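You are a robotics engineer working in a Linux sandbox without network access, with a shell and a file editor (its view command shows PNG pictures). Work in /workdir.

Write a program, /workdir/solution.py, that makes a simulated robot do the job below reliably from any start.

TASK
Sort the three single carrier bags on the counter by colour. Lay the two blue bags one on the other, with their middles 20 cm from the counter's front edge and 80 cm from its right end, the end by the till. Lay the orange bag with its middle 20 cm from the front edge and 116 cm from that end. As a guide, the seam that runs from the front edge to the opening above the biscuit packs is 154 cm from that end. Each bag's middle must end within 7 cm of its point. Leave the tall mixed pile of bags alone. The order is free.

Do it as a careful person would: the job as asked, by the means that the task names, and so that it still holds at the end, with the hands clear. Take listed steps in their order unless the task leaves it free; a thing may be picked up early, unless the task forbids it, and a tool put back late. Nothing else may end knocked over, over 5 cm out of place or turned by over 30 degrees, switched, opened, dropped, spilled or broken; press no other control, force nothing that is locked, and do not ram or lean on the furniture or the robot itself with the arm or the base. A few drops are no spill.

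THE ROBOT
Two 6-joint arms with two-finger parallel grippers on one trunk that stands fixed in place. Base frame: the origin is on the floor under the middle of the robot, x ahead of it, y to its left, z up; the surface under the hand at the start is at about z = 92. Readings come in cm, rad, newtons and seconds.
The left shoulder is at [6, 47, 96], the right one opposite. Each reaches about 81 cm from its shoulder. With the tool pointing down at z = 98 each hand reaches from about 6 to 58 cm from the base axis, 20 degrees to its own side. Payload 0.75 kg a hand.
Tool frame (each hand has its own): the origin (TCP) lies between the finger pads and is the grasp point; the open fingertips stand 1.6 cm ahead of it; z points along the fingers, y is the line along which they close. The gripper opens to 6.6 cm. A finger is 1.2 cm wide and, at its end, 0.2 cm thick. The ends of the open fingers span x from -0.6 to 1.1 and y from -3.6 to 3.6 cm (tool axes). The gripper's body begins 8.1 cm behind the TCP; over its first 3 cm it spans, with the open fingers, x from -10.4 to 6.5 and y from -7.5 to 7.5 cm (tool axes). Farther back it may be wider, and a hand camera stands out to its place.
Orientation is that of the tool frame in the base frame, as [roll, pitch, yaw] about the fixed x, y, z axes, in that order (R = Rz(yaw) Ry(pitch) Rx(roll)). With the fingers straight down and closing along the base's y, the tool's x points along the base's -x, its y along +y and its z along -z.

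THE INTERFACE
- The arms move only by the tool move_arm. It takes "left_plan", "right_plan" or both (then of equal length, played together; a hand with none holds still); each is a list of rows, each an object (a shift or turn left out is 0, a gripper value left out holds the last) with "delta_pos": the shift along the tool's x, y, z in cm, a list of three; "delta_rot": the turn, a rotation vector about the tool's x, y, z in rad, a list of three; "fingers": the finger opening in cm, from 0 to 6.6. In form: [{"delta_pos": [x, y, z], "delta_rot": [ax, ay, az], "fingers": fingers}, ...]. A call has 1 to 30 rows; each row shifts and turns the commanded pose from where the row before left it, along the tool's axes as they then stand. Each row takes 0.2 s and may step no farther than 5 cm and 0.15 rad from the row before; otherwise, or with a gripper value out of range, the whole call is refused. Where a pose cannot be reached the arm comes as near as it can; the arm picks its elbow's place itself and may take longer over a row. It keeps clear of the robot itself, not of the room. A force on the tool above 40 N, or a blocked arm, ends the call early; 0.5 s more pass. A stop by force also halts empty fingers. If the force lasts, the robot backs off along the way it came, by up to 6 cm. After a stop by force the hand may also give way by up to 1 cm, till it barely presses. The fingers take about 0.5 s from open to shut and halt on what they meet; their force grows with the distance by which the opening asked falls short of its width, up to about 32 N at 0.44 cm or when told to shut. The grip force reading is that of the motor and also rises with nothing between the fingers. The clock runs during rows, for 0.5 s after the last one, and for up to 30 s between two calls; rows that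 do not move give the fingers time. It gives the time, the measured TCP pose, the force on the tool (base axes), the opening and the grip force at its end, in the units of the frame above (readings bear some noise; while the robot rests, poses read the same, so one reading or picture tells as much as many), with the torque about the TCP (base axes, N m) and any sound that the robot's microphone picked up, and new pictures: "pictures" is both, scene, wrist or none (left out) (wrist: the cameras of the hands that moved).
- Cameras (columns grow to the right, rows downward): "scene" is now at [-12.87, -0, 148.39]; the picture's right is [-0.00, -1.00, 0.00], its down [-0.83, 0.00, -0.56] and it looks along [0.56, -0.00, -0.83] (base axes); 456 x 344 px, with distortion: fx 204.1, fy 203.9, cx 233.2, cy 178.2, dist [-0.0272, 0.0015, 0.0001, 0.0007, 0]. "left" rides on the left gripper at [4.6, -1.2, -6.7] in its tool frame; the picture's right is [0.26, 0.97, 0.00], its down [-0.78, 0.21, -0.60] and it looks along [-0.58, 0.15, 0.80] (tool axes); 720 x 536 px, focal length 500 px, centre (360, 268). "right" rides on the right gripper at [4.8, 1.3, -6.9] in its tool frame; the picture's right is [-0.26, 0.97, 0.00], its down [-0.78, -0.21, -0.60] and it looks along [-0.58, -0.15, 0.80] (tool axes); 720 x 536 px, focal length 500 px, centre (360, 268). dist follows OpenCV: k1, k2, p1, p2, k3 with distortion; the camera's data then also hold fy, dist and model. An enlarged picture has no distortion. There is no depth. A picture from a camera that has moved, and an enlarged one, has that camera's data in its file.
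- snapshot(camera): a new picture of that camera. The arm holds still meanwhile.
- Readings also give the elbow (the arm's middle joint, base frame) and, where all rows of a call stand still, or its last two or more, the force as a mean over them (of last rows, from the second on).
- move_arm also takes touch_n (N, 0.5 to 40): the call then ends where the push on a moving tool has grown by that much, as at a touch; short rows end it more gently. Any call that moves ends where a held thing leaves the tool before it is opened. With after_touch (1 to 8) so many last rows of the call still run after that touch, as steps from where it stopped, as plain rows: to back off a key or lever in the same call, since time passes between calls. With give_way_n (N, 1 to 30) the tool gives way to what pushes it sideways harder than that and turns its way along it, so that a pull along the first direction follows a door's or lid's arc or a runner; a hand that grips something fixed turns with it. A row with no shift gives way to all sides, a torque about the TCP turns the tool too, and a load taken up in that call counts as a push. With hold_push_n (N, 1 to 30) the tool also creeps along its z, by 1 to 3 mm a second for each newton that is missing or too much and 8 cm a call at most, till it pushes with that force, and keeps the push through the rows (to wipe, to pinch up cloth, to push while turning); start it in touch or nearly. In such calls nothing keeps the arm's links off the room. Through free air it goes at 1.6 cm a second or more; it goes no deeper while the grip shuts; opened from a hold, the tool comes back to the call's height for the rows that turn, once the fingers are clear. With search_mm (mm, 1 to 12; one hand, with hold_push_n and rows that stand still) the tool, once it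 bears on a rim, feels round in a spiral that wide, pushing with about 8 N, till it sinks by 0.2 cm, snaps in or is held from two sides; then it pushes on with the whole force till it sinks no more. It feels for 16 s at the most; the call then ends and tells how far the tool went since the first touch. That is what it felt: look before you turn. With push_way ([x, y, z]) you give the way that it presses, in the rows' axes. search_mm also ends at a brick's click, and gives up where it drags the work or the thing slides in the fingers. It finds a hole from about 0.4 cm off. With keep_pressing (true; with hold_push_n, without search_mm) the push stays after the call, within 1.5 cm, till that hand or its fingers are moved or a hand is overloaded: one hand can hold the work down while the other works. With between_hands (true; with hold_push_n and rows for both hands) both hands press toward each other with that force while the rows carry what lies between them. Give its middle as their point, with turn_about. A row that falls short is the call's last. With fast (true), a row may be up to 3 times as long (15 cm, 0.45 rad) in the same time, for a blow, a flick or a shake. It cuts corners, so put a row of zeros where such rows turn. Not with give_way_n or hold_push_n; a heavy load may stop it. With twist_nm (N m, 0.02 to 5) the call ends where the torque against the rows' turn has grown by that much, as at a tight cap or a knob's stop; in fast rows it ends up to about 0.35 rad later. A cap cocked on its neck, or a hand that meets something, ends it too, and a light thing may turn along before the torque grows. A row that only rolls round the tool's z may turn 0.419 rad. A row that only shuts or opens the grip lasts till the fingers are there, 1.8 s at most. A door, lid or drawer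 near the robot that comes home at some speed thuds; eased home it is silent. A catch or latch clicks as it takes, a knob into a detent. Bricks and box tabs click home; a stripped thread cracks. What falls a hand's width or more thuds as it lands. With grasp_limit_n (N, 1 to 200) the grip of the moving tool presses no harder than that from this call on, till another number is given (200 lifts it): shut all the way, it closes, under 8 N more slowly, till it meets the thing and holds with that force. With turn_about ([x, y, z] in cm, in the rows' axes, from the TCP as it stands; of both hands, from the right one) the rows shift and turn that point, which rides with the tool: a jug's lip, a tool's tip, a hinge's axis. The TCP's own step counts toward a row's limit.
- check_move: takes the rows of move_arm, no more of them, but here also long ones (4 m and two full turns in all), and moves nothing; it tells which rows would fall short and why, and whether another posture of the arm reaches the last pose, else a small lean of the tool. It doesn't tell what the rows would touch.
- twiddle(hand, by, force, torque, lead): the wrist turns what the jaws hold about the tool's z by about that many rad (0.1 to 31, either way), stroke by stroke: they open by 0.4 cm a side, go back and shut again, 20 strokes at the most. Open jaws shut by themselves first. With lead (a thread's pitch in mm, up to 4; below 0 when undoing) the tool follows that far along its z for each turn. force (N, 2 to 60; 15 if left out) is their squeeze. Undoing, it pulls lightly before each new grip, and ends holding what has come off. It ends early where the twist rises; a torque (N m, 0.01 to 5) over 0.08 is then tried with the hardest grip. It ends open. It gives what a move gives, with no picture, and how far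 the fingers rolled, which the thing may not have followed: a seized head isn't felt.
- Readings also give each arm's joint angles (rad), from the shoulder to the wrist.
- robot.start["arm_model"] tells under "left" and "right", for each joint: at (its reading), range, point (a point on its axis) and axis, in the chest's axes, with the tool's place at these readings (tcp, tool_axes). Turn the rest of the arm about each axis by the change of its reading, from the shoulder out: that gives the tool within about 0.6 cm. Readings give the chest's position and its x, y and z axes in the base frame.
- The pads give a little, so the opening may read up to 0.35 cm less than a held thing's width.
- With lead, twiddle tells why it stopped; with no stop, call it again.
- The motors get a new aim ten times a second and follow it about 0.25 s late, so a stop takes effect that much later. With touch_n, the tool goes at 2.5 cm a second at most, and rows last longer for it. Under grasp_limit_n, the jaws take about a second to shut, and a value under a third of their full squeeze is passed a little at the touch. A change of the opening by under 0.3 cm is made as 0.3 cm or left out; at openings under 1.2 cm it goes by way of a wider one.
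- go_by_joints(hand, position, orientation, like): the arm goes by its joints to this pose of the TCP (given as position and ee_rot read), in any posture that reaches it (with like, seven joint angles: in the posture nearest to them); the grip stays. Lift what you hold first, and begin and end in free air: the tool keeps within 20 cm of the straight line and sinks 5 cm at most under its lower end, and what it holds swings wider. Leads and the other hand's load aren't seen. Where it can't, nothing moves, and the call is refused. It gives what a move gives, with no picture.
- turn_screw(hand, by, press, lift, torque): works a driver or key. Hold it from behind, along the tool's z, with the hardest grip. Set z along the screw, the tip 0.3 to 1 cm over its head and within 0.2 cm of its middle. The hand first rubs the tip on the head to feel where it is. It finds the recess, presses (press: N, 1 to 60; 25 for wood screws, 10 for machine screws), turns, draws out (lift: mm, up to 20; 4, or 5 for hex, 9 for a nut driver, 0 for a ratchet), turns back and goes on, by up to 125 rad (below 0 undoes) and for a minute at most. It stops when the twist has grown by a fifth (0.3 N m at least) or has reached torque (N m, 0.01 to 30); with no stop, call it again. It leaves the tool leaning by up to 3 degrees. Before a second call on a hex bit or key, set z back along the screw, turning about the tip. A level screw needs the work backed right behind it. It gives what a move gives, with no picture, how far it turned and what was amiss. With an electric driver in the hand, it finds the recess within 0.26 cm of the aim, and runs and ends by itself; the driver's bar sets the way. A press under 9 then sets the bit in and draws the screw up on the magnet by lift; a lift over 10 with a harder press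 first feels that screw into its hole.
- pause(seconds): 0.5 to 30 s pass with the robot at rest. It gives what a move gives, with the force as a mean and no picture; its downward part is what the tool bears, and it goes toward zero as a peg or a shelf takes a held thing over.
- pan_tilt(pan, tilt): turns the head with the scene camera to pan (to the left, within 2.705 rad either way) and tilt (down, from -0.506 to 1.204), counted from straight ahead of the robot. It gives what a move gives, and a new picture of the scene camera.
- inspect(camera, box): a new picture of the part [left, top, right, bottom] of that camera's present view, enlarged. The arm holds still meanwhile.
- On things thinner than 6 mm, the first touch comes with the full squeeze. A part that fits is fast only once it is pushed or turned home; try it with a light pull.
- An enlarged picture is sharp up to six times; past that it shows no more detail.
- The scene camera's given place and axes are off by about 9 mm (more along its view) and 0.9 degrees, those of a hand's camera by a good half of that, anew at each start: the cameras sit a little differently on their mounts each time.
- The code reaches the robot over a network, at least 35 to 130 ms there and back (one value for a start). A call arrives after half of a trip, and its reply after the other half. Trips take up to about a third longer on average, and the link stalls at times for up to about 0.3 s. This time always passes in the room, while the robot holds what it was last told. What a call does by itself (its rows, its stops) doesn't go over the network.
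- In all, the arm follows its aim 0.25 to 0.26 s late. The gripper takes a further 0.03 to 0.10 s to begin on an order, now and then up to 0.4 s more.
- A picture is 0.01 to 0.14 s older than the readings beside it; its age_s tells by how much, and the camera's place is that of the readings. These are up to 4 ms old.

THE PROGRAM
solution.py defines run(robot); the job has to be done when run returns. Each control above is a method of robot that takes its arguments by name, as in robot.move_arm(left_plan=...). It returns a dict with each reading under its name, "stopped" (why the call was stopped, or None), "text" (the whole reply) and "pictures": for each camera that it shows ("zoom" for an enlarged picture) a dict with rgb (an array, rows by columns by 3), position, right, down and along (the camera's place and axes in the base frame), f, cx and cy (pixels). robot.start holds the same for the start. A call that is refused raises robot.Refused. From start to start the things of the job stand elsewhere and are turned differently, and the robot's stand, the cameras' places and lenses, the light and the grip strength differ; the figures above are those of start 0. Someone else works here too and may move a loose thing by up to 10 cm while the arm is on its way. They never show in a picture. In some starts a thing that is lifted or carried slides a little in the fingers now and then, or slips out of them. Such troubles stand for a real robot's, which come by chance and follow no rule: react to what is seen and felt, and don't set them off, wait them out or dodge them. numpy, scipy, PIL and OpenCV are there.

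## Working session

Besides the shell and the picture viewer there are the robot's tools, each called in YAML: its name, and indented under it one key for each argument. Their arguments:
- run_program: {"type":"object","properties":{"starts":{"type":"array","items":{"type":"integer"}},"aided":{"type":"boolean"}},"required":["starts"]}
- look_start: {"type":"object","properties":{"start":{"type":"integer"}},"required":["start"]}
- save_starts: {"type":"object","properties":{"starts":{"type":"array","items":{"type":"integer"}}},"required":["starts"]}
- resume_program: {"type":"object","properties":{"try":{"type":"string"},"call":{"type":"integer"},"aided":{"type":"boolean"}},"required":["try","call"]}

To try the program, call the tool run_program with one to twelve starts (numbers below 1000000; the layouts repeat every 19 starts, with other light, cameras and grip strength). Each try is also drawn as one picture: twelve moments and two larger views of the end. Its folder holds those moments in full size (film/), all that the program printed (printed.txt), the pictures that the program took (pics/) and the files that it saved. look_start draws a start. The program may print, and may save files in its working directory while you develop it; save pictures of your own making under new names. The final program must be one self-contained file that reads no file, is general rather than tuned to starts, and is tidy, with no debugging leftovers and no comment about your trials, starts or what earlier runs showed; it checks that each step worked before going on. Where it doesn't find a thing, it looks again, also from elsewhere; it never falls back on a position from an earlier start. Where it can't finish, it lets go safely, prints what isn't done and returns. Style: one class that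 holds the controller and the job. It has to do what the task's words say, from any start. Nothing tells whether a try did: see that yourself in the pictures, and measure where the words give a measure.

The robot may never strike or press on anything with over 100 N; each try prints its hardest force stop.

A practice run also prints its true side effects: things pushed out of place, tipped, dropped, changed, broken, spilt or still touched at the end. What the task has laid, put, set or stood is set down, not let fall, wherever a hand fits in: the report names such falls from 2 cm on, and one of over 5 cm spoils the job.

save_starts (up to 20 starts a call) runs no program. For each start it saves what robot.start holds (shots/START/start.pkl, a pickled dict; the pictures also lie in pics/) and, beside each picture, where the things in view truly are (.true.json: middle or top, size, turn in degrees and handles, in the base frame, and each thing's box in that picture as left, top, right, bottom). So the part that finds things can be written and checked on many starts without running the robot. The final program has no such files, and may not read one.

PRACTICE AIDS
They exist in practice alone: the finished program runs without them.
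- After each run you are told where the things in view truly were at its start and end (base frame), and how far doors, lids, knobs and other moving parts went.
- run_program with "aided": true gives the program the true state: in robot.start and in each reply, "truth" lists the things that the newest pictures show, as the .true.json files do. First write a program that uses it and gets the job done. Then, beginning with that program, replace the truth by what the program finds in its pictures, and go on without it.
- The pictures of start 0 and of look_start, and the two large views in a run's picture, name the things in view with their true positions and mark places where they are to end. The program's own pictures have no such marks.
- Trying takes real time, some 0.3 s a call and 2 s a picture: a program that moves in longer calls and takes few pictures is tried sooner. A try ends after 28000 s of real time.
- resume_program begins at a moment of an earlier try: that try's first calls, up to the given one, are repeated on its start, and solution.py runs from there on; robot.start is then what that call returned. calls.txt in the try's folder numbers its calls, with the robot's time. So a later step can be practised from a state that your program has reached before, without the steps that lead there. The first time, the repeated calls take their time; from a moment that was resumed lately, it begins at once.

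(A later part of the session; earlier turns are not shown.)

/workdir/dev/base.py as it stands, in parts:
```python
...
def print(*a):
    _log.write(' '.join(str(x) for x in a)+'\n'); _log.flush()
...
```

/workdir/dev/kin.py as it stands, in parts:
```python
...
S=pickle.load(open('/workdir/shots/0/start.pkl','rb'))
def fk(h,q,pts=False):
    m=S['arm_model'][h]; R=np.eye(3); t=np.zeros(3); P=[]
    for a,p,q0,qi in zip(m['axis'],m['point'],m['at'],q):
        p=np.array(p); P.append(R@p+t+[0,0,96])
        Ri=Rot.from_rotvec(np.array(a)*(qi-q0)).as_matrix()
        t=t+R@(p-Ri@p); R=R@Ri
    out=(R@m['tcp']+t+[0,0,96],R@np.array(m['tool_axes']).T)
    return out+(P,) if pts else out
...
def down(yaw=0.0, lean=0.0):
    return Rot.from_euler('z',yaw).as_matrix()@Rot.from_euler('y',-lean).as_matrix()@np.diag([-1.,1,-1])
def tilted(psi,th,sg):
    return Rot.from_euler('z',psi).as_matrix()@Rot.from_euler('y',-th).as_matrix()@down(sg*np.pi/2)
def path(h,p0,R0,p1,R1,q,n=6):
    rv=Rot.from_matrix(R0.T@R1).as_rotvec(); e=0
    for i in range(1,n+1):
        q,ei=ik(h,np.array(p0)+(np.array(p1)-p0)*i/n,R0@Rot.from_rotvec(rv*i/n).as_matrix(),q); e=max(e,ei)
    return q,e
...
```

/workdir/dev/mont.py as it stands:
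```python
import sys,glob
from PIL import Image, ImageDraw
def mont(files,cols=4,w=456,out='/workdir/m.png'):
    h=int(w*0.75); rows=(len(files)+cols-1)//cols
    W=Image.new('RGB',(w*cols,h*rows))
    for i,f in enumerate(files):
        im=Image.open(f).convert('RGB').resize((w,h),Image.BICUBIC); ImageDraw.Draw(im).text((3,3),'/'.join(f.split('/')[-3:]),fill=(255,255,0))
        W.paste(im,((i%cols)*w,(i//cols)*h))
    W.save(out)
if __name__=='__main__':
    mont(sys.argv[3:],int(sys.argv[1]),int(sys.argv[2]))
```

View /workdir/runs/011_start0/film.png

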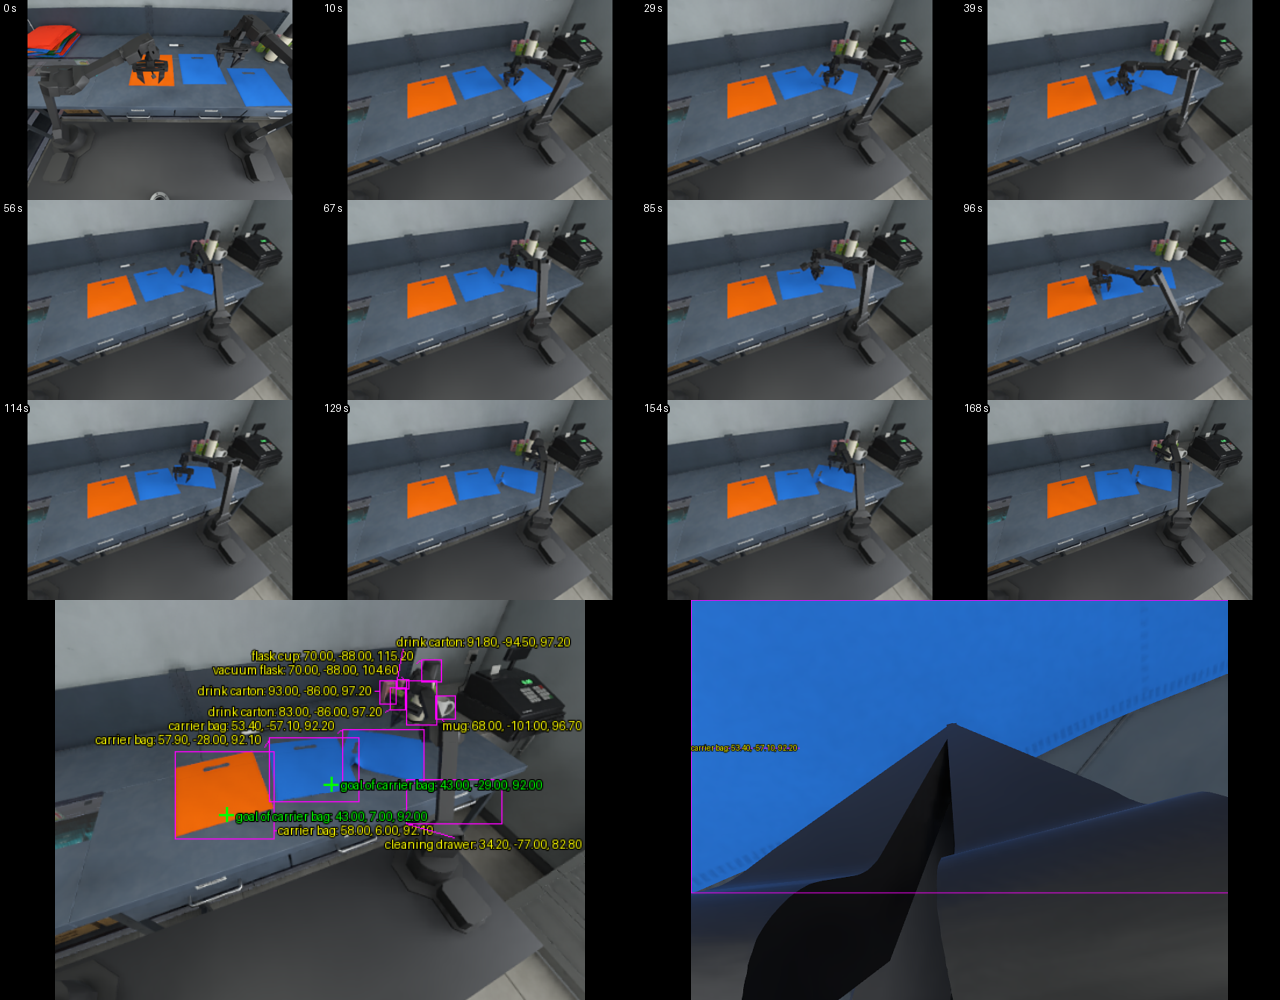

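```bash
cd /workdir; cat > dev/k2.py <<'EOF'
from kin import *
h='right'; p0,R0=fk(h,S['arm_model'][h]['at'])
for y in (-20,-30,-40,-50,-56,-64,-72,-80):
    q1,e=path(h,p0,R0,[20,y,93],down(-np.pi/2),S['arm_model'][h]['at'])
    print('y',y,'vertical',q1.round(2),round(e,1))
    for psi,th in ((0,45),(-30,45)):
            q,e=path(h,np.array([20,y,93.]),down(-np.pi/2),[20,y,93],tilted(np.radians(psi),np.radians(th),-1),q1)
            P=fk(h,q,True)[2]
            print('   psi',psi,'th',th,q[[0,1,3,4,5,6]].round(2),'err',round(e,1),'wrist',P[5].round(0))
EOF
cd dev; python3 k2.py
```

```text
y -20 vertical [ 1.09 -0.08  0.    2.11  0.    1.11  2.66] 0.0
   psi 0 th 45 [ 1.34 -0.19  2.27 -0.62  0.99  3.05] err 6.8 wrist [ 12. -21. 112.]
   psi -30 th 45 [ 1.21 -0.03  2.03 -0.42  1.26  3.05] err 12.1 wrist [ 17. -17. 114.]
y -30 vertical [ 0.88 -0.36  0.    2.38  0.    1.11  2.45] 0.0
   psi 0 th 45 [ 1.25 -0.59  2.62 -0.68  0.95  3.05] err 5.2 wrist [ 11. -33. 111.]
   psi -30 th 45 [ 1.04 -0.43  2.43 -0.47  1.13  3.05] err 10.3 wrist [ 16. -30. 113.]
y -40 vertical [ 0.46 -0.61  0.    2.56  0.    1.19  2.03] 0.0
   psi 0 th 45 [ 1.26 -1.06  2.89 -0.75  1.13  3.05] err 2.0 wrist [  8. -42. 108.]
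   psi -30 th 45 [ 0.88 -0.86  2.74 -0.59  1.13  3.05] err 6.7 wrist [ 12. -39. 111.]
y -50 vertical [-0.21 -0.67  0.    2.59  0.    1.22  1.36] 0.0
   psi 0 th 45 [-1.61 -1.26  2.95  0.79  1.52 -0.12] err 0.0 wrist [  6. -50. 107.]
   psi -30 th 45 [ 0.81 -1.22  2.93 -0.75  1.29  3.05] err 1.3 wrist [  8. -44. 108.]
y -56 vertical [-0.57 -0.57  0.    2.53  0.    1.18  1.  ] 0.0
   psi 0 th 45 [-1.59 -0.81  2.86  0.84  1.25 -0.36] err 0.0 wrist [  6. -56. 107.]
   psi -30 th 45 [-0.84 -1.3   2.96  0.33  0.75  1.1 ] err 0.0 wrist [  8. -49. 107.]
y -64 vertical [-0.88 -0.36  0.    2.38  0.    1.12  0.69] 0.0
   psi 0 th 45 [-1.58 -0.41  2.65  0.91  1.12 -0.52] err 0.0 wrist [  6. -64. 107.]
   psi -30 th 45 [-1.4  -0.74  2.84  0.95  0.73  0.06] err 0.0 wrist [  8. -57. 107.]
y -72 vertical [-1.06 -0.13  0.    2.17  0.    1.1   0.51] 0.0
   psi 0 th 45 [-1.58 -0.13  2.4   0.92  1.1  -0.54] err 0.0 wrist [  6. -72. 107.]
   psi -30 th 45 [-1.47 -0.37  2.62  1.11  0.7  -0.2 ] err 0.0 wrist [  8. -65. 107.]
y -80 vertical [-1.17  0.09  0.    1.91  0.    1.15  0.4 ] 0.0
   psi 0 th 45 [-1.57  0.11  2.11  0.9   1.13 -0.49] err 0.0 wrist [  6. -80. 107.]
   psi -30 th 45 [-1.5  -0.1   2.37  1.11  0.71 -0.24] err 0.0 wrist [  8. -73. 107.]
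```

```bash
cd /workdir; cat > dev/base2.py <<'EOF'
import numpy as np, pickle, cv2
from scipy.spatial.transform import Rotation as Rot
_log=open('log.txt','w')
def print(*a):
    _log.write(' '.join(str(x) for x in a)+'\n'); _log.flush()
def pose(heading=0.,lean=0.,spin=0.):
    return Rot.from_euler('ZYZ',[heading,-lean,spin],degrees=True).as_matrix()@np.diag([-1.,1,-1])
class C:
    def __init__(s,robot): s.robot=robot; s.r=robot.start; s.last={}; s.v=True
    def p(s,h): return np.array(s.r[h+'_position'])
    def R(s,h): return Rot.from_euler('xyz',s.r[h+'_ee_rot']).as_matrix()
    def shift(s,h,d,R=None,step=4.,n=1,fingers=None,**k):
        R0=s.R(h); d=np.array(d,float); rv=np.zeros(3) if R is None else Rot.from_matrix(R0.T@R).as_rotvec()
        n=max(n,int(np.ceil(max(np.linalg.norm(d)/step,np.linalg.norm(rv)/0.12))))
        rows=[]
        for i in range(n):
            row={'delta_pos':((R0@Rot.from_rotvec(rv*i/n).as_matrix()).T@d/n).tolist(),'delta_rot':(rv/n).tolist()}
            if fingers is not None: row['fingers']=fingers
            rows.append(row)
        tgt=s.p(h)+d
        r=s.r=s.robot.move_arm(**{h+'_plan':rows},**k)
        if s.v:
            extra=[l[:170] for l in r['text'].split('\n') if not l.startswith(('time','left_','right_','chest','head pan','left joints','right joints'))]
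            print(h[0],tgt.round(1),'->',s.p(h).round(1),'Fz',r[h+'_contact_force'][2],'op',r[h+'_opening'],extra or '')
            s.tb()
        return r
    def go(s,h,p,R=None,**k): return s.shift(h,np.array(p)-s.p(h),R,**k)
    def bags(s): return [x for x in s.r.get('truth',[]) if x['name']=='carrier bag']
    def bag(s,xy): return min(s.bags(),key=lambda x:np.linalg.norm(np.array(x['centre'][:2])-xy))
    def tb(s):
        for x in s.bags():
            k=str(np.round(np.array(x['centre'])*2))+str(np.round(x['own_corners']))
            c=np.array(x['own_corners']); d=c[3]-c[0]+c[2]-c[1]
            if k not in s.last: print('      bag',x['centre'],'yaw %.0f'%np.degrees(np.arctan2(d[1],d[0])),'c0',c[0],'z',c[:,2],x['lies_open'],'top',x['top_z'])
            s.last[k]=1
    def drag(s,h,a,d,R,push=5,fingers=0):
        s.go(h,[*s.p(h)[:2],max(99,s.p(h)[2])],fingers=fingers)
        s.go(h,[*a,98],R)
        s.go(h,[*a,94],R,n=4)
        s.shift(h,[0,0,0],n=6,hold_push_n=push)
        s.shift(h,[*d,0],step=1.2,hold_push_n=push)
        s.shift(h,[0,0,6],n=3)
EOF
cat dev/base2.py > solution.py; cat >> solution.py <<'EOF'
def run(robot):
    b=C(robot); h='right'
    b.go('left',[25,45,115],pose())
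    b.r=robot.pan_tilt(pan=-0.4,tilt=0.95)
    T=sorted([x['centre'] for x in b.bags()],key=lambda c:c[1]); B2,B1=np.array(T[0][:2]),np.array(T[1][:2])
    xe=B2[0]-20
    b.drag(h,B1+[-12,0],[-17,0],pose())
    b.drag(h,B2+[-4,0],[-7,0],pose(0,0,-90))
    c=np.array(b.bag(B2)['own_corners']); e=(c[0]+c[1])/2
    R=pose(0,45,-90)
    b.go(h,[e[0]-3,e[1],100],R,fingers=6.6)
    b.go(h,[e[0]-3,e[1],93],R,n=5,pictures='both')
    b.go(h,[e[0]+1.5,e[1],92.6],R,n=5,pictures='both')
    b.shift(h,[0,0,0],n=3,fingers=0,pictures='both')
    b.shift(h,[0,0,5],n=5,pictures='both')
    b.go(h,[xe+3,e[1]+2,103],pose(0,0,-100),n=8,pictures='both')
    b.go(h,[xe+3,e[1]+12,103],pose(0,0,-100),step=1.2,pictures='scene')
    b.go(h,[xe+3,e[1]+24,103],pose(0,0,-100),step=1.2,pictures='scene')
    b.go(h,[xe+3,e[1]+35,103],pose(0,0,-90),step=1.2,pictures='scene')
    b.go(h,[xe+2,e[1]+35,95],pose(0,0,-90),step=1.2,pictures='both')
    b.shift(h,[0,0,0],n=4,fingers=6.6,pictures='wrist')
    b.go(h,[xe+2,-55,115],pose(),pictures='scene')
EOF
```

```text
(no output)
```

run_program:
  starts: [0]
  aided: true

```text
start 0: the program ran to its end; ended at 52 s after 26 calls; force stops 0; side effects: bag blue is still touched; picture: runs/012_start0/film.png
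truly, at the start (base frame, cm): carrier bag middle [58.0, 6.0, 92.1], its own corners [[39.4, 20.7, 92.1], [39.4, -8.8, 92.1], [73.4, -8.8, 92.1], [73.4, 20.7, 92.1]], 100% lying open; packing counter top [64.0, -32.5, 92.0], turned -90.0 degrees; carrier bag middle [60.0, -29.0, 92.1], its own corners [[41.1, -14.6, 92.1], [41.6, -44.1, 92.1], [75.6, -43.5, 92.1], [75.1, -14.0, 92.1]], 100% lying open; carrier bag middle [43.0, -64.0, 92.1], its own corners [[24.0, -49.8, 92.1], [24.8, -79.3, 92.1], [58.8, -78.3, 92.1], [58.0, -48.8, 92.1]], 100% lying open; spares drawer middle [34.2, 14.0, 82.8], slid to 0.0 (shut 0.0, open 25.0); stationery drawer middle [34.2, -31.5, 82.8], slid to 0.0 (shut 0.0, open 25.0)
truly, at the end (base frame, cm): carrier bag middle [58.0, 6.0, 92.1], its own corners [[39.4, 20.7, 92.1], [39.4, -8.8, 92.1], [73.4, -8.8, 92.1], [73.4, 20.7, 92.1]], 100% lying open; packing counter top [64.0, -32.5, 92.0], turned -90.0 degrees; carrier bag middle [45.2, -29.8, 92.1], its own corners [[24.5, -18.2, 92.1], [29.1, -47.3, 92.1], [62.7, -41.9, 92.1], [58.1, -12.8, 92.1]], 100% lying open; carrier bag middle [36.3, -43.7, 92.2], its own corners [[27.6, -21.6, 92.3], [12.8, -46.9, 91.5], [42.1, -64.2, 92.1], [57.0, -38.7, 92.3]], 100% lying open; cleaning drawer middle [34.2, -77.0, 82.8], slid to 0.0 (shut 0.0, open 25.0); stationery drawer middle [34.2, -31.5, 82.8], slid to 0.0 (shut 0.0, open 25.0)
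truly, parts that move: spares drawer slides from 0 (shut) to 250 (open) mm: 0 at the start, 0 to 0 on the way, 0 at the end; stationery drawer slides from 0 (shut) to 250 (open) mm: 0 at the start, 0 to 0 on the way, 0 at the end; cleaning drawer slides from 0 (shut) to 250 (open) mm: 0 at the start, 0 to 0 on the way, 0 at the end
```

```bash
cd /workdir; d=$(ls -d runs/* | tail -1); cut -c1-250 $d/log.txt; python3 dev/mont.py 4 400 $(ls $d/pics/*.png | tail -n +5)
```

```text
l [ 25.  45. 115.] -> [ 25.2  45.3 114.6] Fz 3.0 op 6.6 
      bag [58.0, 6.0, 92.1] yaw 0 c0 [39.4 20.7 92.1] z [92.1 92.1 92.1 92.1] 1.0 top 92.1
      bag [60.0, -29.0, 92.1] yaw 1 c0 [ 41.1 -14.6  92.1] z [92.1 92.1 92.1 92.1] 1.0 top 92.1
      bag [43.0, -64.0, 92.1] yaw 2 c0 [ 24.  -49.8  92.1] z [92.1 92.1 92.1 92.1] 1.0 top 92.1
r [ 38.  -33.6 110.3] -> [ 37.9 -33.6 110.3] Fz -8.1 op 0.0 
r [ 48. -29.  98.] -> [ 47.5 -29.3  98.3] Fz -5.2 op 0.0 
r [ 48. -29.  94.] -> [ 48.7 -28.8  94.4] Fz 6.4 op 0.0 
r [ 48.7 -28.8  94.4] -> [ 48.9 -28.7  93.7] Fz 16.1 op 0.0 
      bag [60.2, -28.9, 92.1] yaw 1 c0 [ 41.3 -14.5  92.1] z [92.1 92.1 92.1 92.1] 1.0 top 92.1
r [ 31.9 -28.7  93.7] -> [ 32.1 -28.7  93.7] Fz 12.4 op 0.0 
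      bag [43.4, -29.0, 92.1] yaw 1 c0 [ 24.6 -14.5  92.1] z [92.1 92.1 92.1 92.1] 1.0 top 92.1
r [ 32.1 -28.7  99.7] -> [ 31.7 -28.9  98.3] Fz -10.6 op 0.0 
      bag [43.3, -29.0, 92.1] yaw 1 c0 [ 24.4 -14.6  92.1] z [92.1 92.1 92.1 92.1] 1.0 top 92.1
r [ 31.7 -28.9  99. ] -> [ 31.6 -28.9  99.1] Fz -10.0 op 0.0 
r [ 39. -64.  98.] -> [ 38.8 -63.6  98.2] Fz -5.2 op 0.0 
r [ 39. -64.  94.] -> [ 39.3 -64.2  94.6] Fz 5.4 op 0.0 
r [ 39.3 -64.2  94.6] -> [ 39.4 -64.3  93.7] Fz 16.4 op 0.0 
r [ 32.4 -64.3  93.7] -> [ 32.7 -64.2  93.7] Fz 12.6 op 0.0 
      bag [36.5, -63.9, 92.1] yaw 2 c0 [ 17.4 -49.7  91.8] z [91.8 91.8 92.1 92.1] 1.0 top 92.1
r [ 32.7 -64.2  99.7] -> [ 32.2 -64.1  98.4] Fz -10.4 op 0.0 
      bag [35.9, -63.7, 92.1] yaw 1 c0 [ 17.  -49.5  91.6] z [91.6 91.7 92.1 92.1] 1.0 top 92.2
r [ 14.4 -64.2 100. ] -> [ 14.5 -64.4 100.8] Fz 6.3 op 6.56 
r [ 14.4 -64.2  93. ] -> [ 14.5 -64.   93.1] Fz 8.2 op 6.56 
r [ 18.8 -64.2  92.6] -> [ 18.8 -64.1  92.3] Fz -1.9 op 6.56 
r [ 18.8 -64.1  92.3] -> [ 18.8 -64.   92.3] Fz 0.0 op 0.16 
      bag [35.6, -63.8, 92.2] yaw 1 c0 [ 16.7 -49.6  92.5] z [92.5 92.4 92.1 92.1] 1.0 top 93.5
r [ 18.8 -64.   97.3] -> [ 18.9 -63.7  96.9] Fz -11.3 op 0.16 
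      bag [35.1, -63.5, 93.1] yaw 0 c0 [ 17.3 -49.   97.5] z [97.5 96.4 92.1 92.1] 1.0 top 98.3
r [ 26.  -62.2 103. ] -> [ 25.7 -62.3 103.1] Fz -9.5 op 0.16 
      bag [37.1, -62.9, 94.7] yaw -4 c0 [ 25.8 -47.4 104.9] z [104.9 104.2  92.1  92.1] 0.86 top 105.0
r [ 26.  -52.2 103. ] -> [ 26.5 -52.6 103.1] Fz 3.6 op 0.16 
      bag [36.9, -57.5, 94.8] yaw -26 c0 [ 30.3 -38.  103.9] z [103.9 105.3  92.1  92.1] 0.91 top 105.3
r [ 26.  -40.2 103. ] -> [ 25.4 -40.2 102.9] Fz -6.3 op 0.16 
      bag [33.8, -48.1, 94.8] yaw -42 c0 [ 31.6 -26.8 103.1] z [103.1 106.   92.1  92.2] 0.9 top 106.0
r [ 26.  -29.2 103. ] -> [ 26.2 -29.3 103. ] Fz -6.3 op 0.16 
      bag [32.7, -39.5, 95.0] yaw -57 c0 [ 33.6 -16.8 100.6] z [100.6 109.3  92.1  92.3] 0.88 top 109.3
r [ 25.  -29.2  95. ] -> [ 25.4 -28.7  95.6] Fz 8.0 op 0.16 
      bag [44.9, -29.3, 92.1] yaw 5 c0 [ 25.2 -16.1  92.1] z [92.1 92.1 92.1 92.1] 1.0 top 92.1
      bag [34.4, -39.7, 93.0] yaw -52 c0 [ 32.6 -16.2  93.9] z [ 93.9 102.5  92.1  92.3] 1.0 top 102.5
r [ 25.4 -28.7  95.6] -> [ 25.4 -28.7  95.6] Fz -2.2 op 6.56 
      bag [34.4, -40.0, 92.8] yaw -48 c0 [ 32.7 -16.4  94.1] z [94.1 97.  92.1 92.3] 1.0 top 97.7
r [ 25. -55. 115.] -> [ 25.1 -55.  114.4] Fz -12.2 op 6.56 
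      bag [45.2, -29.8, 92.1] yaw 9 c0 [ 24.5 -18.2  92.1] z [92.1 92.1 92.1 92.1] 1.0 top 92.1
      bag [36.3, -43.7, 92.2] yaw -30 c0 [ 27.6 -21.6  92.3] z [92.3 91.5 92.1 92.3] 1.0 top 92.3
```

View /workdir/m.png

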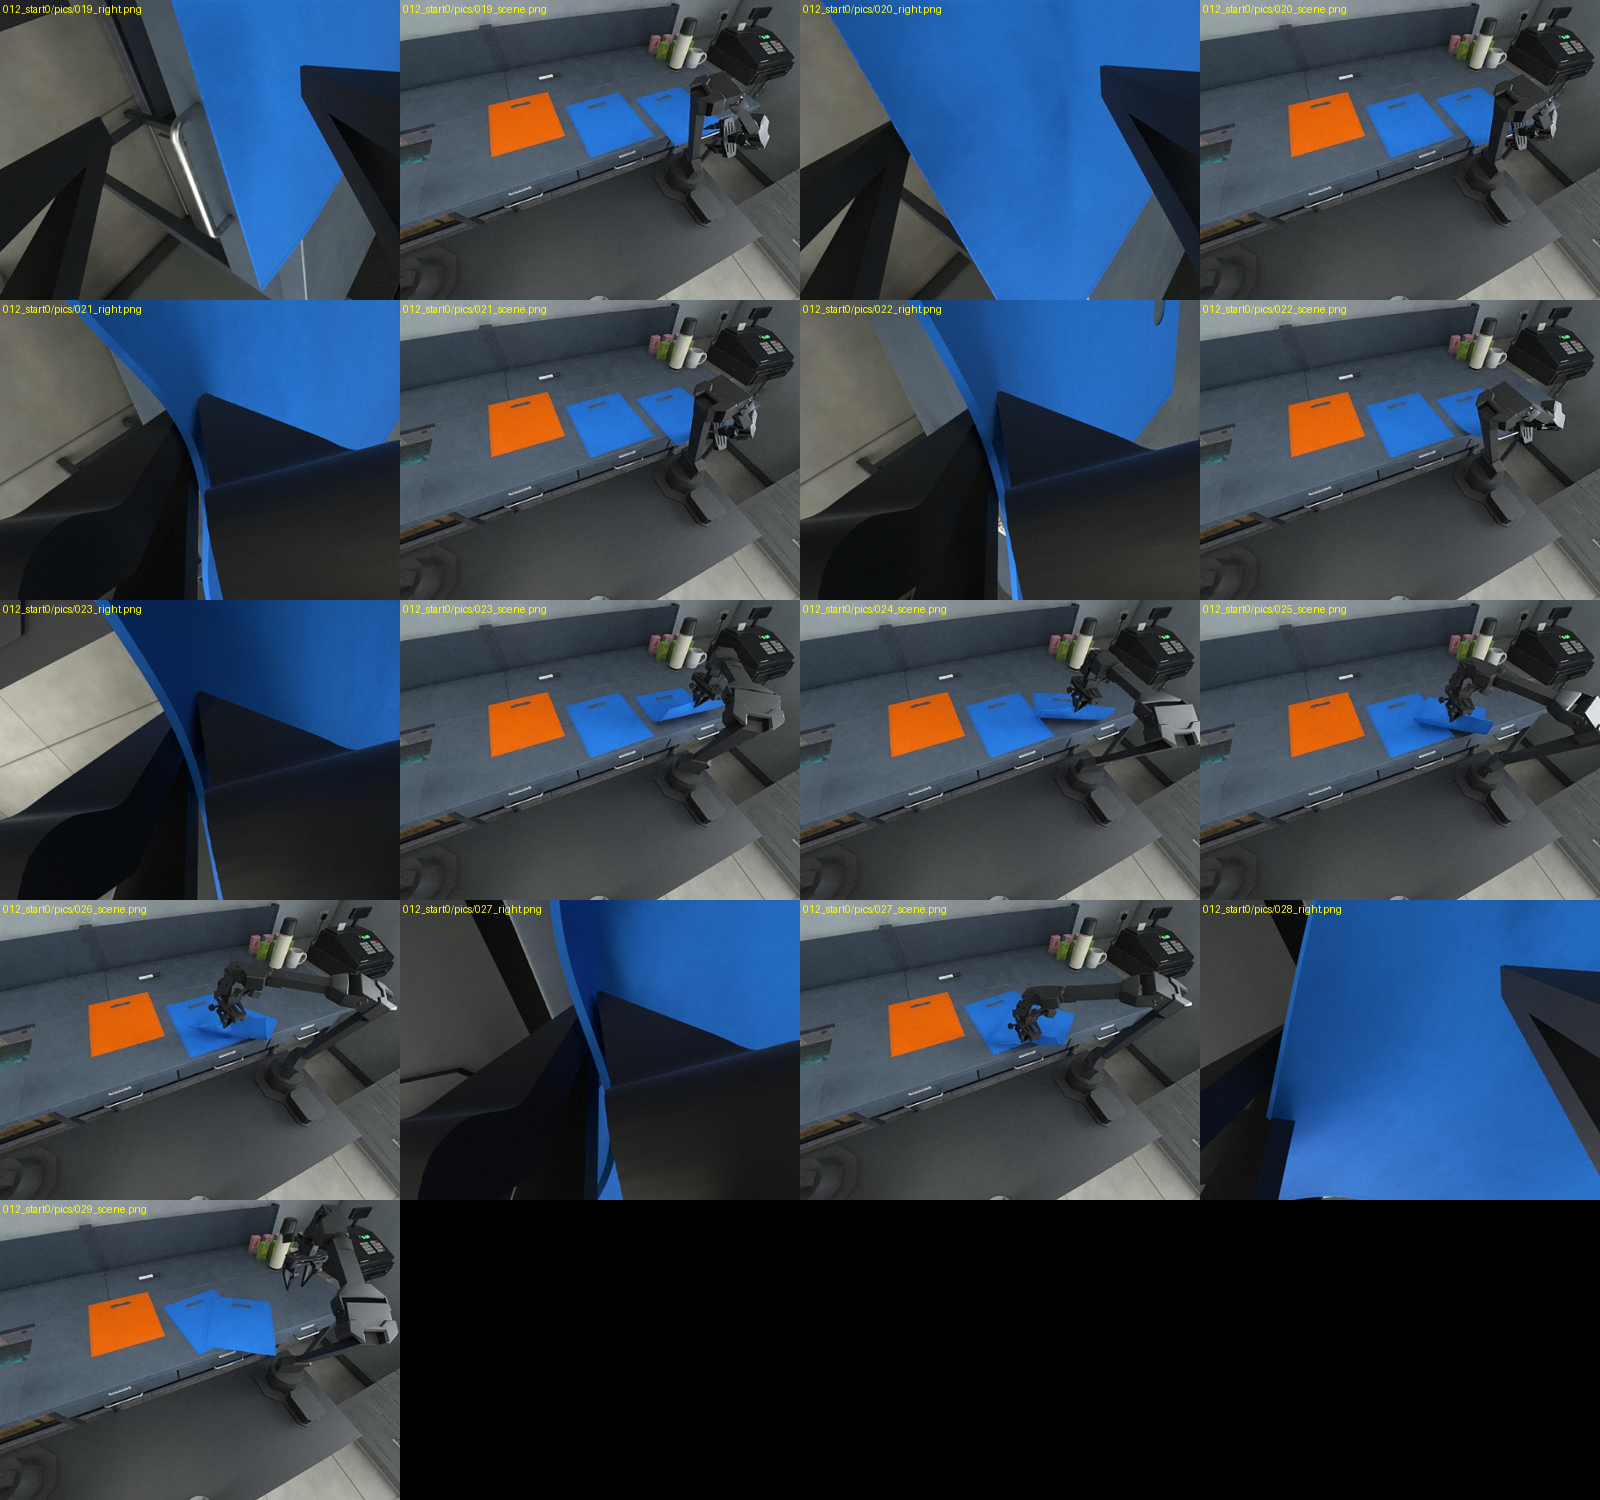

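```bash
cd /workdir; cat >> dev/base2.py <<'EOF'
def drag2(b,h,a,d,spin0,turn,push=5,fingers=0):
    b.v=False
    b.go(h,[*b.p(h)[:2],max(99,b.p(h)[2])],fingers=fingers)
    b.go(h,[*a,98],pose(0,0,spin0))
    b.go(h,[*a,94],pose(0,0,spin0),n=4)
    b.shift(h,[0,0,0],n=6,hold_push_n=push)
    b.v=True
    b.shift(h,[*d,0],Rot.from_euler('z',turn,degrees=True).as_matrix()@b.R(h),step=1.2,n=int(abs(turn)/4)+1,hold_push_n=push)
    b.shift(h,[0,0,6],n=3)
EOF
cat dev/base2.py > solution.py; cat >> solution.py <<'EOF'
def run(robot):
    b=C(robot); h='right'; b.tb()
    drag2(b,h,[38,-53],[3,0],0,30)
    drag2(b,h,[42,-52],[0,6],0,0)
    drag2(b,h,[42,-34],[0,6],0,0)
    drag2(b,h,[42,-30],[-3,0],0,10,push=2)
    drag2(b,h,[42,-30],[3,0],0,-10,push=10)
    b.go(h,[25,-55,115],pose(),pictures='scene')
EOF
```

```text
(no output)
```

resume_program:
  try: "012_start0"
  call: 26
  aided: true

```text
start 0: the program ran to its end; ended at 96 s after 31 calls; force stops 0; side effects: bag blue is still touched; picture: runs/013_start0/film.png
truly, at the start (base frame, cm): carrier bag middle [58.0, 6.0, 92.1], its own corners [[39.4, 20.7, 92.1], [39.4, -8.8, 92.1], [73.4, -8.8, 92.1], [73.4, 20.7, 92.1]], 100% lying open; packing counter top [64.0, -32.5, 92.0], turned -90.0 degrees; carrier bag middle [60.0, -29.0, 92.1], its own corners [[41.1, -14.6, 92.1], [41.6, -44.1, 92.1], [75.6, -43.5, 92.1], [75.1, -14.0, 92.1]], 100% lying open; carrier bag middle [43.0, -64.0, 92.1], its own corners [[24.0, -49.8, 92.1], [24.8, -79.3, 92.1], [58.8, -78.3, 92.1], [58.0, -48.8, 92.1]], 100% lying open; spares drawer middle [34.2, 14.0, 82.8], slid to 0.0 (shut 0.0, open 25.0); stationery drawer middle [34.2, -31.5, 82.8], slid to 0.0 (shut 0.0, open 25.0)
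truly, at the end (base frame, cm): carrier bag middle [58.1, 8.4, 92.1], its own corners [[39.2, 22.8, 92.1], [39.7, -6.7, 92.1], [73.7, -6.0, 92.1], [73.2, 23.5, 92.1]], 100% lying open; packing counter top [64.0, -32.5, 92.0], turned -90.0 degrees; carrier bag middle [47.2, -22.7, 92.1], its own corners [[29.2, -7.2, 92.1], [28.0, -36.7, 92.1], [62.0, -38.1, 92.1], [63.1, -8.8, 92.1]], 100% lying open; carrier bag middle [35.4, -33.2, 92.1], its own corners [[20.5, -14.8, 91.9], [14.2, -43.4, 90.8], [47.2, -51.0, 92.1], [53.6, -22.2, 92.3]], 100% lying open; cleaning drawer middle [34.2, -77.0, 82.8], slid to 0.0 (shut 0.0, open 25.0); stationery drawer middle [34.2, -31.5, 82.8], slid to 0.0 (shut 0.0, open 25.0)
truly, parts that move: spares drawer slides from 0 (shut) to 250 (open) mm: 0 at the start, 0 to 0 on the way, 0 at the end; stationery drawer slides from 0 (shut) to 250 (open) mm: 0 at the start, 0 to 0 on the way, 0 at the end; cleaning drawer slides from 0 (shut) to 250 (open) mm: 0 at the start, 0 to 0 on the way, 0 at the end
```

```bash
cd /workdir; d=$(ls -d runs/* | tail -1); cut -c1-250 $d/log.txt
```

```text
      bag [58.0, 6.0, 92.1] yaw 0 c0 [39.4 20.7 92.1] z [92.1 92.1 92.1 92.1] 1.0 top 92.1
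      bag [45.2, -29.8, 92.1] yaw 9 c0 [ 24.5 -18.2  92.1] z [92.1 92.1 92.1 92.1] 1.0 top 92.1
      bag [36.3, -43.7, 92.2] yaw -30 c0 [ 27.6 -21.6  92.3] z [92.3 91.5 92.1 92.3] 1.0 top 92.3
r [ 41.3 -53.   93.7] -> [ 41.1 -53.1  93.7] Fz 11.3 op 0.0 
      bag [35.4, -45.7, 92.1] yaw -4 c0 [ 18.  -29.6  91.4] z [91.4 90.8 92.1 92.3] 1.0 top 92.4
r [ 41.1 -53.1  99.7] -> [ 41.  -53.   97.4] Fz -10.0 op 0.0 
      bag [35.4, -45.7, 92.1] yaw -4 c0 [ 18.  -29.7  91.4] z [91.4 90.8 92.1 92.3] 1.0 top 92.3
r [ 42.1 -46.   93.7] -> [ 42.4 -46.4  93.7] Fz 10.8 op 0.0 
      bag [45.4, -28.0, 92.1] yaw 8 c0 [ 24.9 -16.1  92.1] z [92.1 92.1 92.1 92.1] 1.0 top 92.1
      bag [35.7, -40.4, 92.1] yaw -4 c0 [ 18.2 -24.5  91.5] z [91.5 91.1 92.1 92.3] 1.0 top 92.5
r [ 42.4 -46.4  99.7] -> [ 41.8 -46.1  97.9] Fz -9.6 op 0.0 
      bag [35.5, -40.3, 92.1] yaw -4 c0 [ 18.1 -24.2  91.4] z [91.4 90.8 92.1 92.3] 1.0 top 92.3
r [ 42.6 -27.7  93.8] -> [ 42.6 -28.2  93.8] Fz 12.4 op 0.0 
      bag [58.1, 8.4, 92.1] yaw 1 c0 [39.2 22.8 92.1] z [92.1 92.1 92.1 92.1] 1.0 top 92.1
      bag [45.5, -22.5, 92.1] yaw 7 c0 [ 25.1 -10.3  92.1] z [92.1 92.1 92.1 92.1] 1.0 top 92.1
      bag [35.7, -34.7, 92.1] yaw -4 c0 [ 18.2 -18.7  91.5] z [91.5 90.9 92.1 92.3] 1.0 top 92.6
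r [ 42.6 -28.2  99.8] -> [ 42.4 -27.7  97.2] Fz -9.4 op 0.0 
r [ 39.  -30.   94.9] -> [ 39.2 -30.1  93.9] Fz 5.8 op 0.0 
      bag [43.4, -22.6, 92.1] yaw 7 c0 [ 23.1 -10.4  92.1] z [92.1 92.1 92.1 92.1] 1.0 top 92.1
      bag [33.7, -34.8, 92.0] yaw -3 c0 [ 16.3 -19.3  89.8] z [89.8 91.  92.1 92.3] 1.0 top 92.6
r [ 39.2 -30.1  99.9] -> [ 38.8 -30.1  98.9] Fz -10.9 op 0.0 
      bag [43.2, -22.7, 92.1] yaw 7 c0 [ 22.9 -10.2  92.1] z [92.1 92.1 92.1 92.1] 1.0 top 92.1
      bag [33.3, -34.9, 92.0] yaw -3 c0 [ 15.9 -19.2  89.8] z [89.8 91.4 92.1 92.3] 1.0 top 92.5
r [ 45.9 -29.8  93.8] -> [ 45.5 -29.7  93.8] Fz 11.1 op 0.0 
      bag [47.2, -22.7, 92.1] yaw -2 c0 [29.2 -7.2 92.1] z [92.1 92.1 92.1 92.1] 1.0 top 92.1
      bag [35.5, -33.2, 92.1] yaw -12 c0 [ 20.4 -14.9  91.9] z [91.9 90.7 92.1 92.4] 1.0 top 92.4
r [ 45.5 -29.7  99.8] -> [ 45.5 -29.9  97.4] Fz -8.1 op 0.0 
      bag [35.4, -33.2, 92.1] yaw -13 c0 [ 20.5 -14.8  91.9] z [91.9 90.8 92.1 92.3] 1.0 top 92.3
r [ 25. -55. 115.] -> [ 25.1 -55.1 114.7] Fz -10.0 op 0.0 
```

```bash
cd /workdir; cat dev/base2.py > solution.py; cat >> solution.py <<'EOF'
def run(robot):
    b=C(robot); h='right'; b.tb()
    b.v=False
    b.go(h,[30,-54.5,100],pose(0,0,-20),fingers=0)
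    b.go(h,[30,-54.5,94],pose(0,0,-20),n=4)
    b.shift(h,[0,0,0],n=6,hold_push_n=5)
    b.v=True
    b.shift(h,[11,-3,0],pose(0,0,20),step=0.8,hold_push_n=5)
    for i in range(5): b.shift(h,[0.4,3,0],step=0.8,hold_push_n=5)
    b.shift(h,[0,0,6],n=3)
    b.go(h,[25,-55,115],pose(),pictures='scene')
EOF
```

```text
(no output)
```

resume_program:
  try: "012_start0"
  call: 26
  aided: true

```text
start 0: the program ran to its end; ended at 71 s after 11 calls; force stops 0; side effects: none; picture: runs/014_start0/film.png
truly, at the start (base frame, cm): carrier bag middle [58.0, 6.0, 92.1], its own corners [[39.4, 20.7, 92.1], [39.4, -8.8, 92.1], [73.4, -8.8, 92.1], [73.4, 20.7, 92.1]], 100% lying open; packing counter top [64.0, -32.5, 92.0], turned -90.0 degrees; carrier bag middle [60.0, -29.0, 92.1], its own corners [[41.1, -14.6, 92.1], [41.6, -44.1, 92.1], [75.6, -43.5, 92.1], [75.1, -14.0, 92.1]], 100% lying open; carrier bag middle [43.0, -64.0, 92.1], its own corners [[24.0, -49.8, 92.1], [24.8, -79.3, 92.1], [58.8, -78.3, 92.1], [58.0, -48.8, 92.1]], 100% lying open; spares drawer middle [34.2, 14.0, 82.8], slid to 0.0 (shut 0.0, open 25.0); stationery drawer middle [34.2, -31.5, 82.8], slid to 0.0 (shut 0.0, open 25.0)
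truly, at the end (base frame, cm): carrier bag middle [58.0, 6.0, 92.1], its own corners [[39.4, 20.7, 92.1], [39.4, -8.8, 92.1], [73.4, -8.8, 92.1], [73.4, 20.7, 92.1]], 100% lying open; packing counter top [64.0, -32.5, 92.0], turned -90.0 degrees; carrier bag middle [45.9, -25.2, 92.1], its own corners [[25.9, -12.5, 92.1], [29.0, -41.8, 92.1], [62.8, -38.2, 92.1], [59.7, -8.9, 92.1]], 100% lying open; carrier bag middle [40.5, -31.3, 92.3], its own corners [[19.3, -20.6, 91.8], [25.1, -49.3, 92.1], [58.5, -42.7, 92.2], [52.6, -13.8, 92.3]], 100% lying open; cleaning drawer middle [34.2, -77.0, 82.8], slid to 0.0 (shut 0.0, open 25.0); stationery drawer middle [34.2, -31.5, 82.8], slid to 0.0 (shut 0.0, open 25.0)
truly, parts that move: spares drawer slides from 0 (shut) to 250 (open) mm: 0 at the start, 0 to 0 on the way, 0 at the end; stationery drawer slides from 0 (shut) to 250 (open) mm: 0 at the start, 0 to 0 on the way, 0 at the end; cleaning drawer slides from 0 (shut) to 250 (open) mm: 0 at the start, 0 to 0 on the way, 0 at the end
```

```bash
cd /workdir; d=$(ls -d runs/* | tail -1); cut -c1-250 $d/log.txt
```

```text
      bag [58.0, 6.0, 92.1] yaw 0 c0 [39.4 20.7 92.1] z [92.1 92.1 92.1 92.1] 1.0 top 92.1
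      bag [45.2, -29.8, 92.1] yaw 9 c0 [ 24.5 -18.2  92.1] z [92.1 92.1 92.1 92.1] 1.0 top 92.1
      bag [36.3, -43.7, 92.2] yaw -30 c0 [ 27.6 -21.6  92.3] z [92.3 91.5 92.1 92.3] 1.0 top 92.3
r [ 41.2 -57.5  93.7] -> [ 40.9 -57.6  93.7] Fz 12.1 op 0.0 
      bag [39.2, -45.3, 92.2] yaw 8 c0 [ 18.8 -33.3  91.7] z [91.7 92.1 92.1 92.3] 1.0 top 92.3
r [ 41.3 -54.6  93.7] -> [ 41.7 -55.1  93.7] Fz 14.1 op 0.0 
      bag [39.4, -43.1, 92.2] yaw 10 c0 [ 18.5 -32.1  91.7] z [91.7 92.1 92.1 92.3] 1.0 top 92.3
r [ 42.1 -52.1  93.7] -> [ 42.  -52.1  93.7] Fz 12.4 op 0.0 
      bag [45.2, -29.6, 92.1] yaw 9 c0 [ 24.5 -17.9  92.1] z [92.1 92.1 92.1 92.1] 1.0 top 92.1
      bag [39.7, -40.1, 92.2] yaw 11 c0 [ 18.7 -29.3  91.7] z [91.7 92.1 92.1 92.3] 1.0 top 92.3
r [ 42.4 -49.1  93.7] -> [ 42.3 -49.   93.7] Fz 9.9 op 0.0 
      bag [45.4, -28.5, 92.1] yaw 8 c0 [ 24.9 -16.5  92.1] z [92.1 92.1 92.1 92.1] 1.0 top 92.1
      bag [39.9, -37.1, 92.2] yaw 11 c0 [ 18.8 -26.3  91.8] z [91.8 92.1 92.1 92.3] 1.0 top 92.3
r [ 42.7 -46.   93.7] -> [ 42.5 -46.   93.7] Fz 9.5 op 0.0 
      bag [45.7, -26.6, 92.1] yaw 7 c0 [ 25.4 -14.2  92.1] z [92.1 92.1 92.1 92.1] 1.0 top 92.1
      bag [40.1, -34.1, 92.2] yaw 11 c0 [ 19.1 -23.3  91.8] z [91.8 92.1 92.1 92.3] 1.0 top 92.3
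r [ 42.9 -43.   93.7] -> [ 43.  -43.   93.7] Fz 13.1 op 0.0 
      bag [45.9, -25.2, 92.1] yaw 6 c0 [ 25.9 -12.5  92.1] z [92.1 92.1 92.1 92.1] 1.0 top 92.1
      bag [40.5, -31.3, 92.3] yaw 11 c0 [ 19.3 -20.6  91.8] z [91.8 92.1 92.2 92.3] 1.0 top 92.5
r [ 43.  -43.   99.7] -> [ 42.9 -42.7  97.3] Fz -11.4 op 0.0 
r [ 25. -55. 115.] -> [ 25.1 -55.  115.1] Fz -9.7 op 0.0 
```

```bash
cd /workdir; sed -n 15,19p runs/012_start0/calls.txt; cat dev/base2.py > solution.py; cat >> solution.py <<'EOF'
def run(robot):
    b=C(robot); h='right'; b.tb()
    b.shift(h,[0,0,4],n=5)
    b.go(h,[29,-63,98],pose(-10,30,-90),n=10,pictures='scene')
    for y in (-56,-49,-42,-35):
        b.go(h,[29,y,98],pose(-10,25,-90),step=0.8,pictures='scene' if y==-42 else 'none')
    b.go(h,[27,-31,98],pose(10,25,-90),step=0.8,n=10,pictures='scene')
    b.go(h,[26,-31,94.5],pose(10,25,-90),step=0.8,pictures='both')
    b.shift(h,[0,0,0],n=4,fingers=3,pictures='wrist')
    b.shift(h,[-4,0,2],n=6,pictures='wrist')
    b.shift(h,[0,0,10],n=6)
    b.go(h,[32,-50,128],pose(0,45,0),pictures='scene')
EOF
```

```text
15 27.5 s move_arm
16 29.1 s move_arm
17 30.7 s move_arm
18 32.3 s move_arm
19 34.0 s move_arm
```

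resume_program:
  try: "012_start0"
  call: 18
  aided: true

```text
start 0: the program ran to its end; ended at 60 s after 12 calls; force stops 0; side effects: none; picture: runs/015_start0/film.png
truly, at the start (base frame, cm): carrier bag middle [58.0, 6.0, 92.1], its own corners [[39.4, 20.7, 92.1], [39.4, -8.8, 92.1], [73.4, -8.8, 92.1], [73.4, 20.7, 92.1]], 100% lying open; packing counter top [64.0, -32.5, 92.0], turned -90.0 degrees; carrier bag middle [60.0, -29.0, 92.1], its own corners [[41.1, -14.6, 92.1], [41.6, -44.1, 92.1], [75.6, -43.5, 92.1], [75.1, -14.0, 92.1]], 100% lying open; carrier bag middle [43.0, -64.0, 92.1], its own corners [[24.0, -49.8, 92.1], [24.8, -79.3, 92.1], [58.8, -78.3, 92.1], [58.0, -48.8, 92.1]], 100% lying open; spares drawer middle [34.2, 14.0, 82.8], slid to 0.0 (shut 0.0, open 25.0); stationery drawer middle [34.2, -31.5, 82.8], slid to 0.0 (shut 0.0, open 25.0)
truly, at the end (base frame, cm): carrier bag middle [58.0, 6.0, 92.1], its own corners [[39.4, 20.7, 92.1], [39.4, -8.8, 92.1], [73.4, -8.8, 92.1], [73.4, 20.7, 92.1]], 100% lying open; packing counter top [64.0, -32.5, 92.0], turned -90.0 degrees; carrier bag middle [43.3, -29.1, 92.1], its own corners [[24.3, -14.8, 92.1], [25.1, -44.3, 92.1], [59.1, -43.4, 92.1], [58.3, -13.9, 92.1]], 100% lying open; carrier bag middle [37.8, -40.8, 92.2], its own corners [[32.9, -17.6, 92.3], [14.4, -40.0, 90.5], [40.2, -62.0, 92.1], [59.0, -39.3, 92.3]], 100% lying open
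truly, parts that move: spares drawer slides from 0 (shut) to 250 (open) mm: 0 at the start, 0 to 0 on the way, 0 at the end; stationery drawer slides from 0 (shut) to 250 (open) mm: 0 at the start, 0 to 0 on the way, 0 at the end; cleaning drawer slides from 0 (shut) to 250 (open) mm: 0 at the start, 0 to 0 on the way, 0 at the end
```

```bash
cd /workdir; d=$(ls -d runs/* | tail -1); cut -c1-250 $d/log.txt; python3 dev/mont.py 4 400 $(ls $d/pics/*.png | tail -n 8)
```

```text
      bag [58.0, 6.0, 92.1] yaw 0 c0 [39.4 20.7 92.1] z [92.1 92.1 92.1 92.1] 1.0 top 92.1
      bag [43.3, -29.0, 92.1] yaw 1 c0 [ 24.4 -14.6  92.1] z [92.1 92.1 92.1 92.1] 1.0 top 92.1
      bag [35.6, -63.8, 92.2] yaw 1 c0 [ 16.7 -49.6  92.5] z [92.5 92.4 92.1 92.1] 1.0 top 93.5
r [ 18.8 -64.   96.3] -> [ 18.9 -63.8  95.9] Fz -11.2 op 0.16 
      bag [35.4, -63.6, 92.8] yaw 0 c0 [ 17.3 -49.   96.5] z [96.5 95.5 92.1 92.1] 1.0 top 97.3
r [ 29. -63.  98.] -> [ 28.4 -62.9  98. ] Fz -4.0 op 0.16 
      bag [43.3, -64.2, 93.2] yaw -6 c0 [ 27.8 -47.9  98.3] z [98.3 97.9 92.1 92.1] 1.0 top 99.5
r [ 29. -56.  98.] -> [ 29.6 -56.6  98.1] Fz 0.1 op 0.16 
      bag [43.6, -61.2, 93.2] yaw -19 c0 [ 32.1 -41.6  98.1] z [98.1 98.6 92.1 92.1] 1.0 top 99.4
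r [ 29. -49.  98.] -> [ 29.1 -49.   98.1] Fz 2.2 op 0.16 
      bag [41.8, -56.4, 93.2] yaw -31 c0 [ 34.  -34.7  97.3] z [97.3 99.6 92.1 92.1] 1.0 top 99.8
r [ 29. -42.  98.] -> [ 28.6 -42.   97.8] Fz -7.7 op 0.16 
      bag [40.0, -51.5, 93.2] yaw -40 c0 [ 35.3 -28.6  96.3] z [ 96.3 100.8  92.1  92.1] 1.0 top 100.8
r [ 29. -35.  98.] -> [ 29.1 -35.   98. ] Fz -7.0 op 0.16 
      bag [38.7, -46.5, 93.4] yaw -51 c0 [ 37.8 -23.   95.7] z [ 95.7 102.3  92.1  92.1] 1.0 top 102.3
r [ 27. -31.  98.] -> [ 27.3 -31.   98.1] Fz 3.2 op 0.16 
      bag [38.1, -41.0, 93.5] yaw -45 c0 [ 34.5 -18.   96.6] z [ 96.6 103.6  92.1  92.3] 1.0 top 103.6
r [ 26.  -31.   94.5] -> [ 26.  -30.8  95. ] Fz 7.6 op 0.16 
      bag [43.2, -29.0, 92.1] yaw 1 c0 [ 24.4 -14.6  92.1] z [92.1 92.1 92.1 92.1] 1.0 top 92.1
      bag [37.8, -40.7, 92.8] yaw -42 c0 [ 32.8 -17.6  93.8] z [93.8 99.6 92.1 92.3] 1.0 top 99.6
r [ 26.  -30.8  95. ] -> [ 26.  -30.8  95. ] Fz -0.2 op 2.96 
      bag [43.3, -29.1, 92.1] yaw 2 c0 [ 24.3 -14.8  92.1] z [92.1 92.1 92.1 92.1] 1.0 top 92.1
      bag [38.0, -40.9, 92.7] yaw -41 c0 [ 33.  -17.7  93.3] z [93.3 98.  92.1 92.3] 1.0 top 98.0
r [ 22.  -30.8  97. ] -> [ 22.  -30.8  96.5] Fz -1.0 op 2.96 
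      bag [37.8, -40.8, 92.2] yaw -40 c0 [ 32.9 -17.6  92.3] z [92.3 90.5 92.1 92.3] 1.0 top 92.4
r [ 22.  -30.8 106.5] -> [ 21.9 -30.8 106. ] Fz -8.9 op 2.96 
r [ 32. -50. 128.] -> [ 31.8 -50.4 128.2] Fz -14.8 op 2.96 
```

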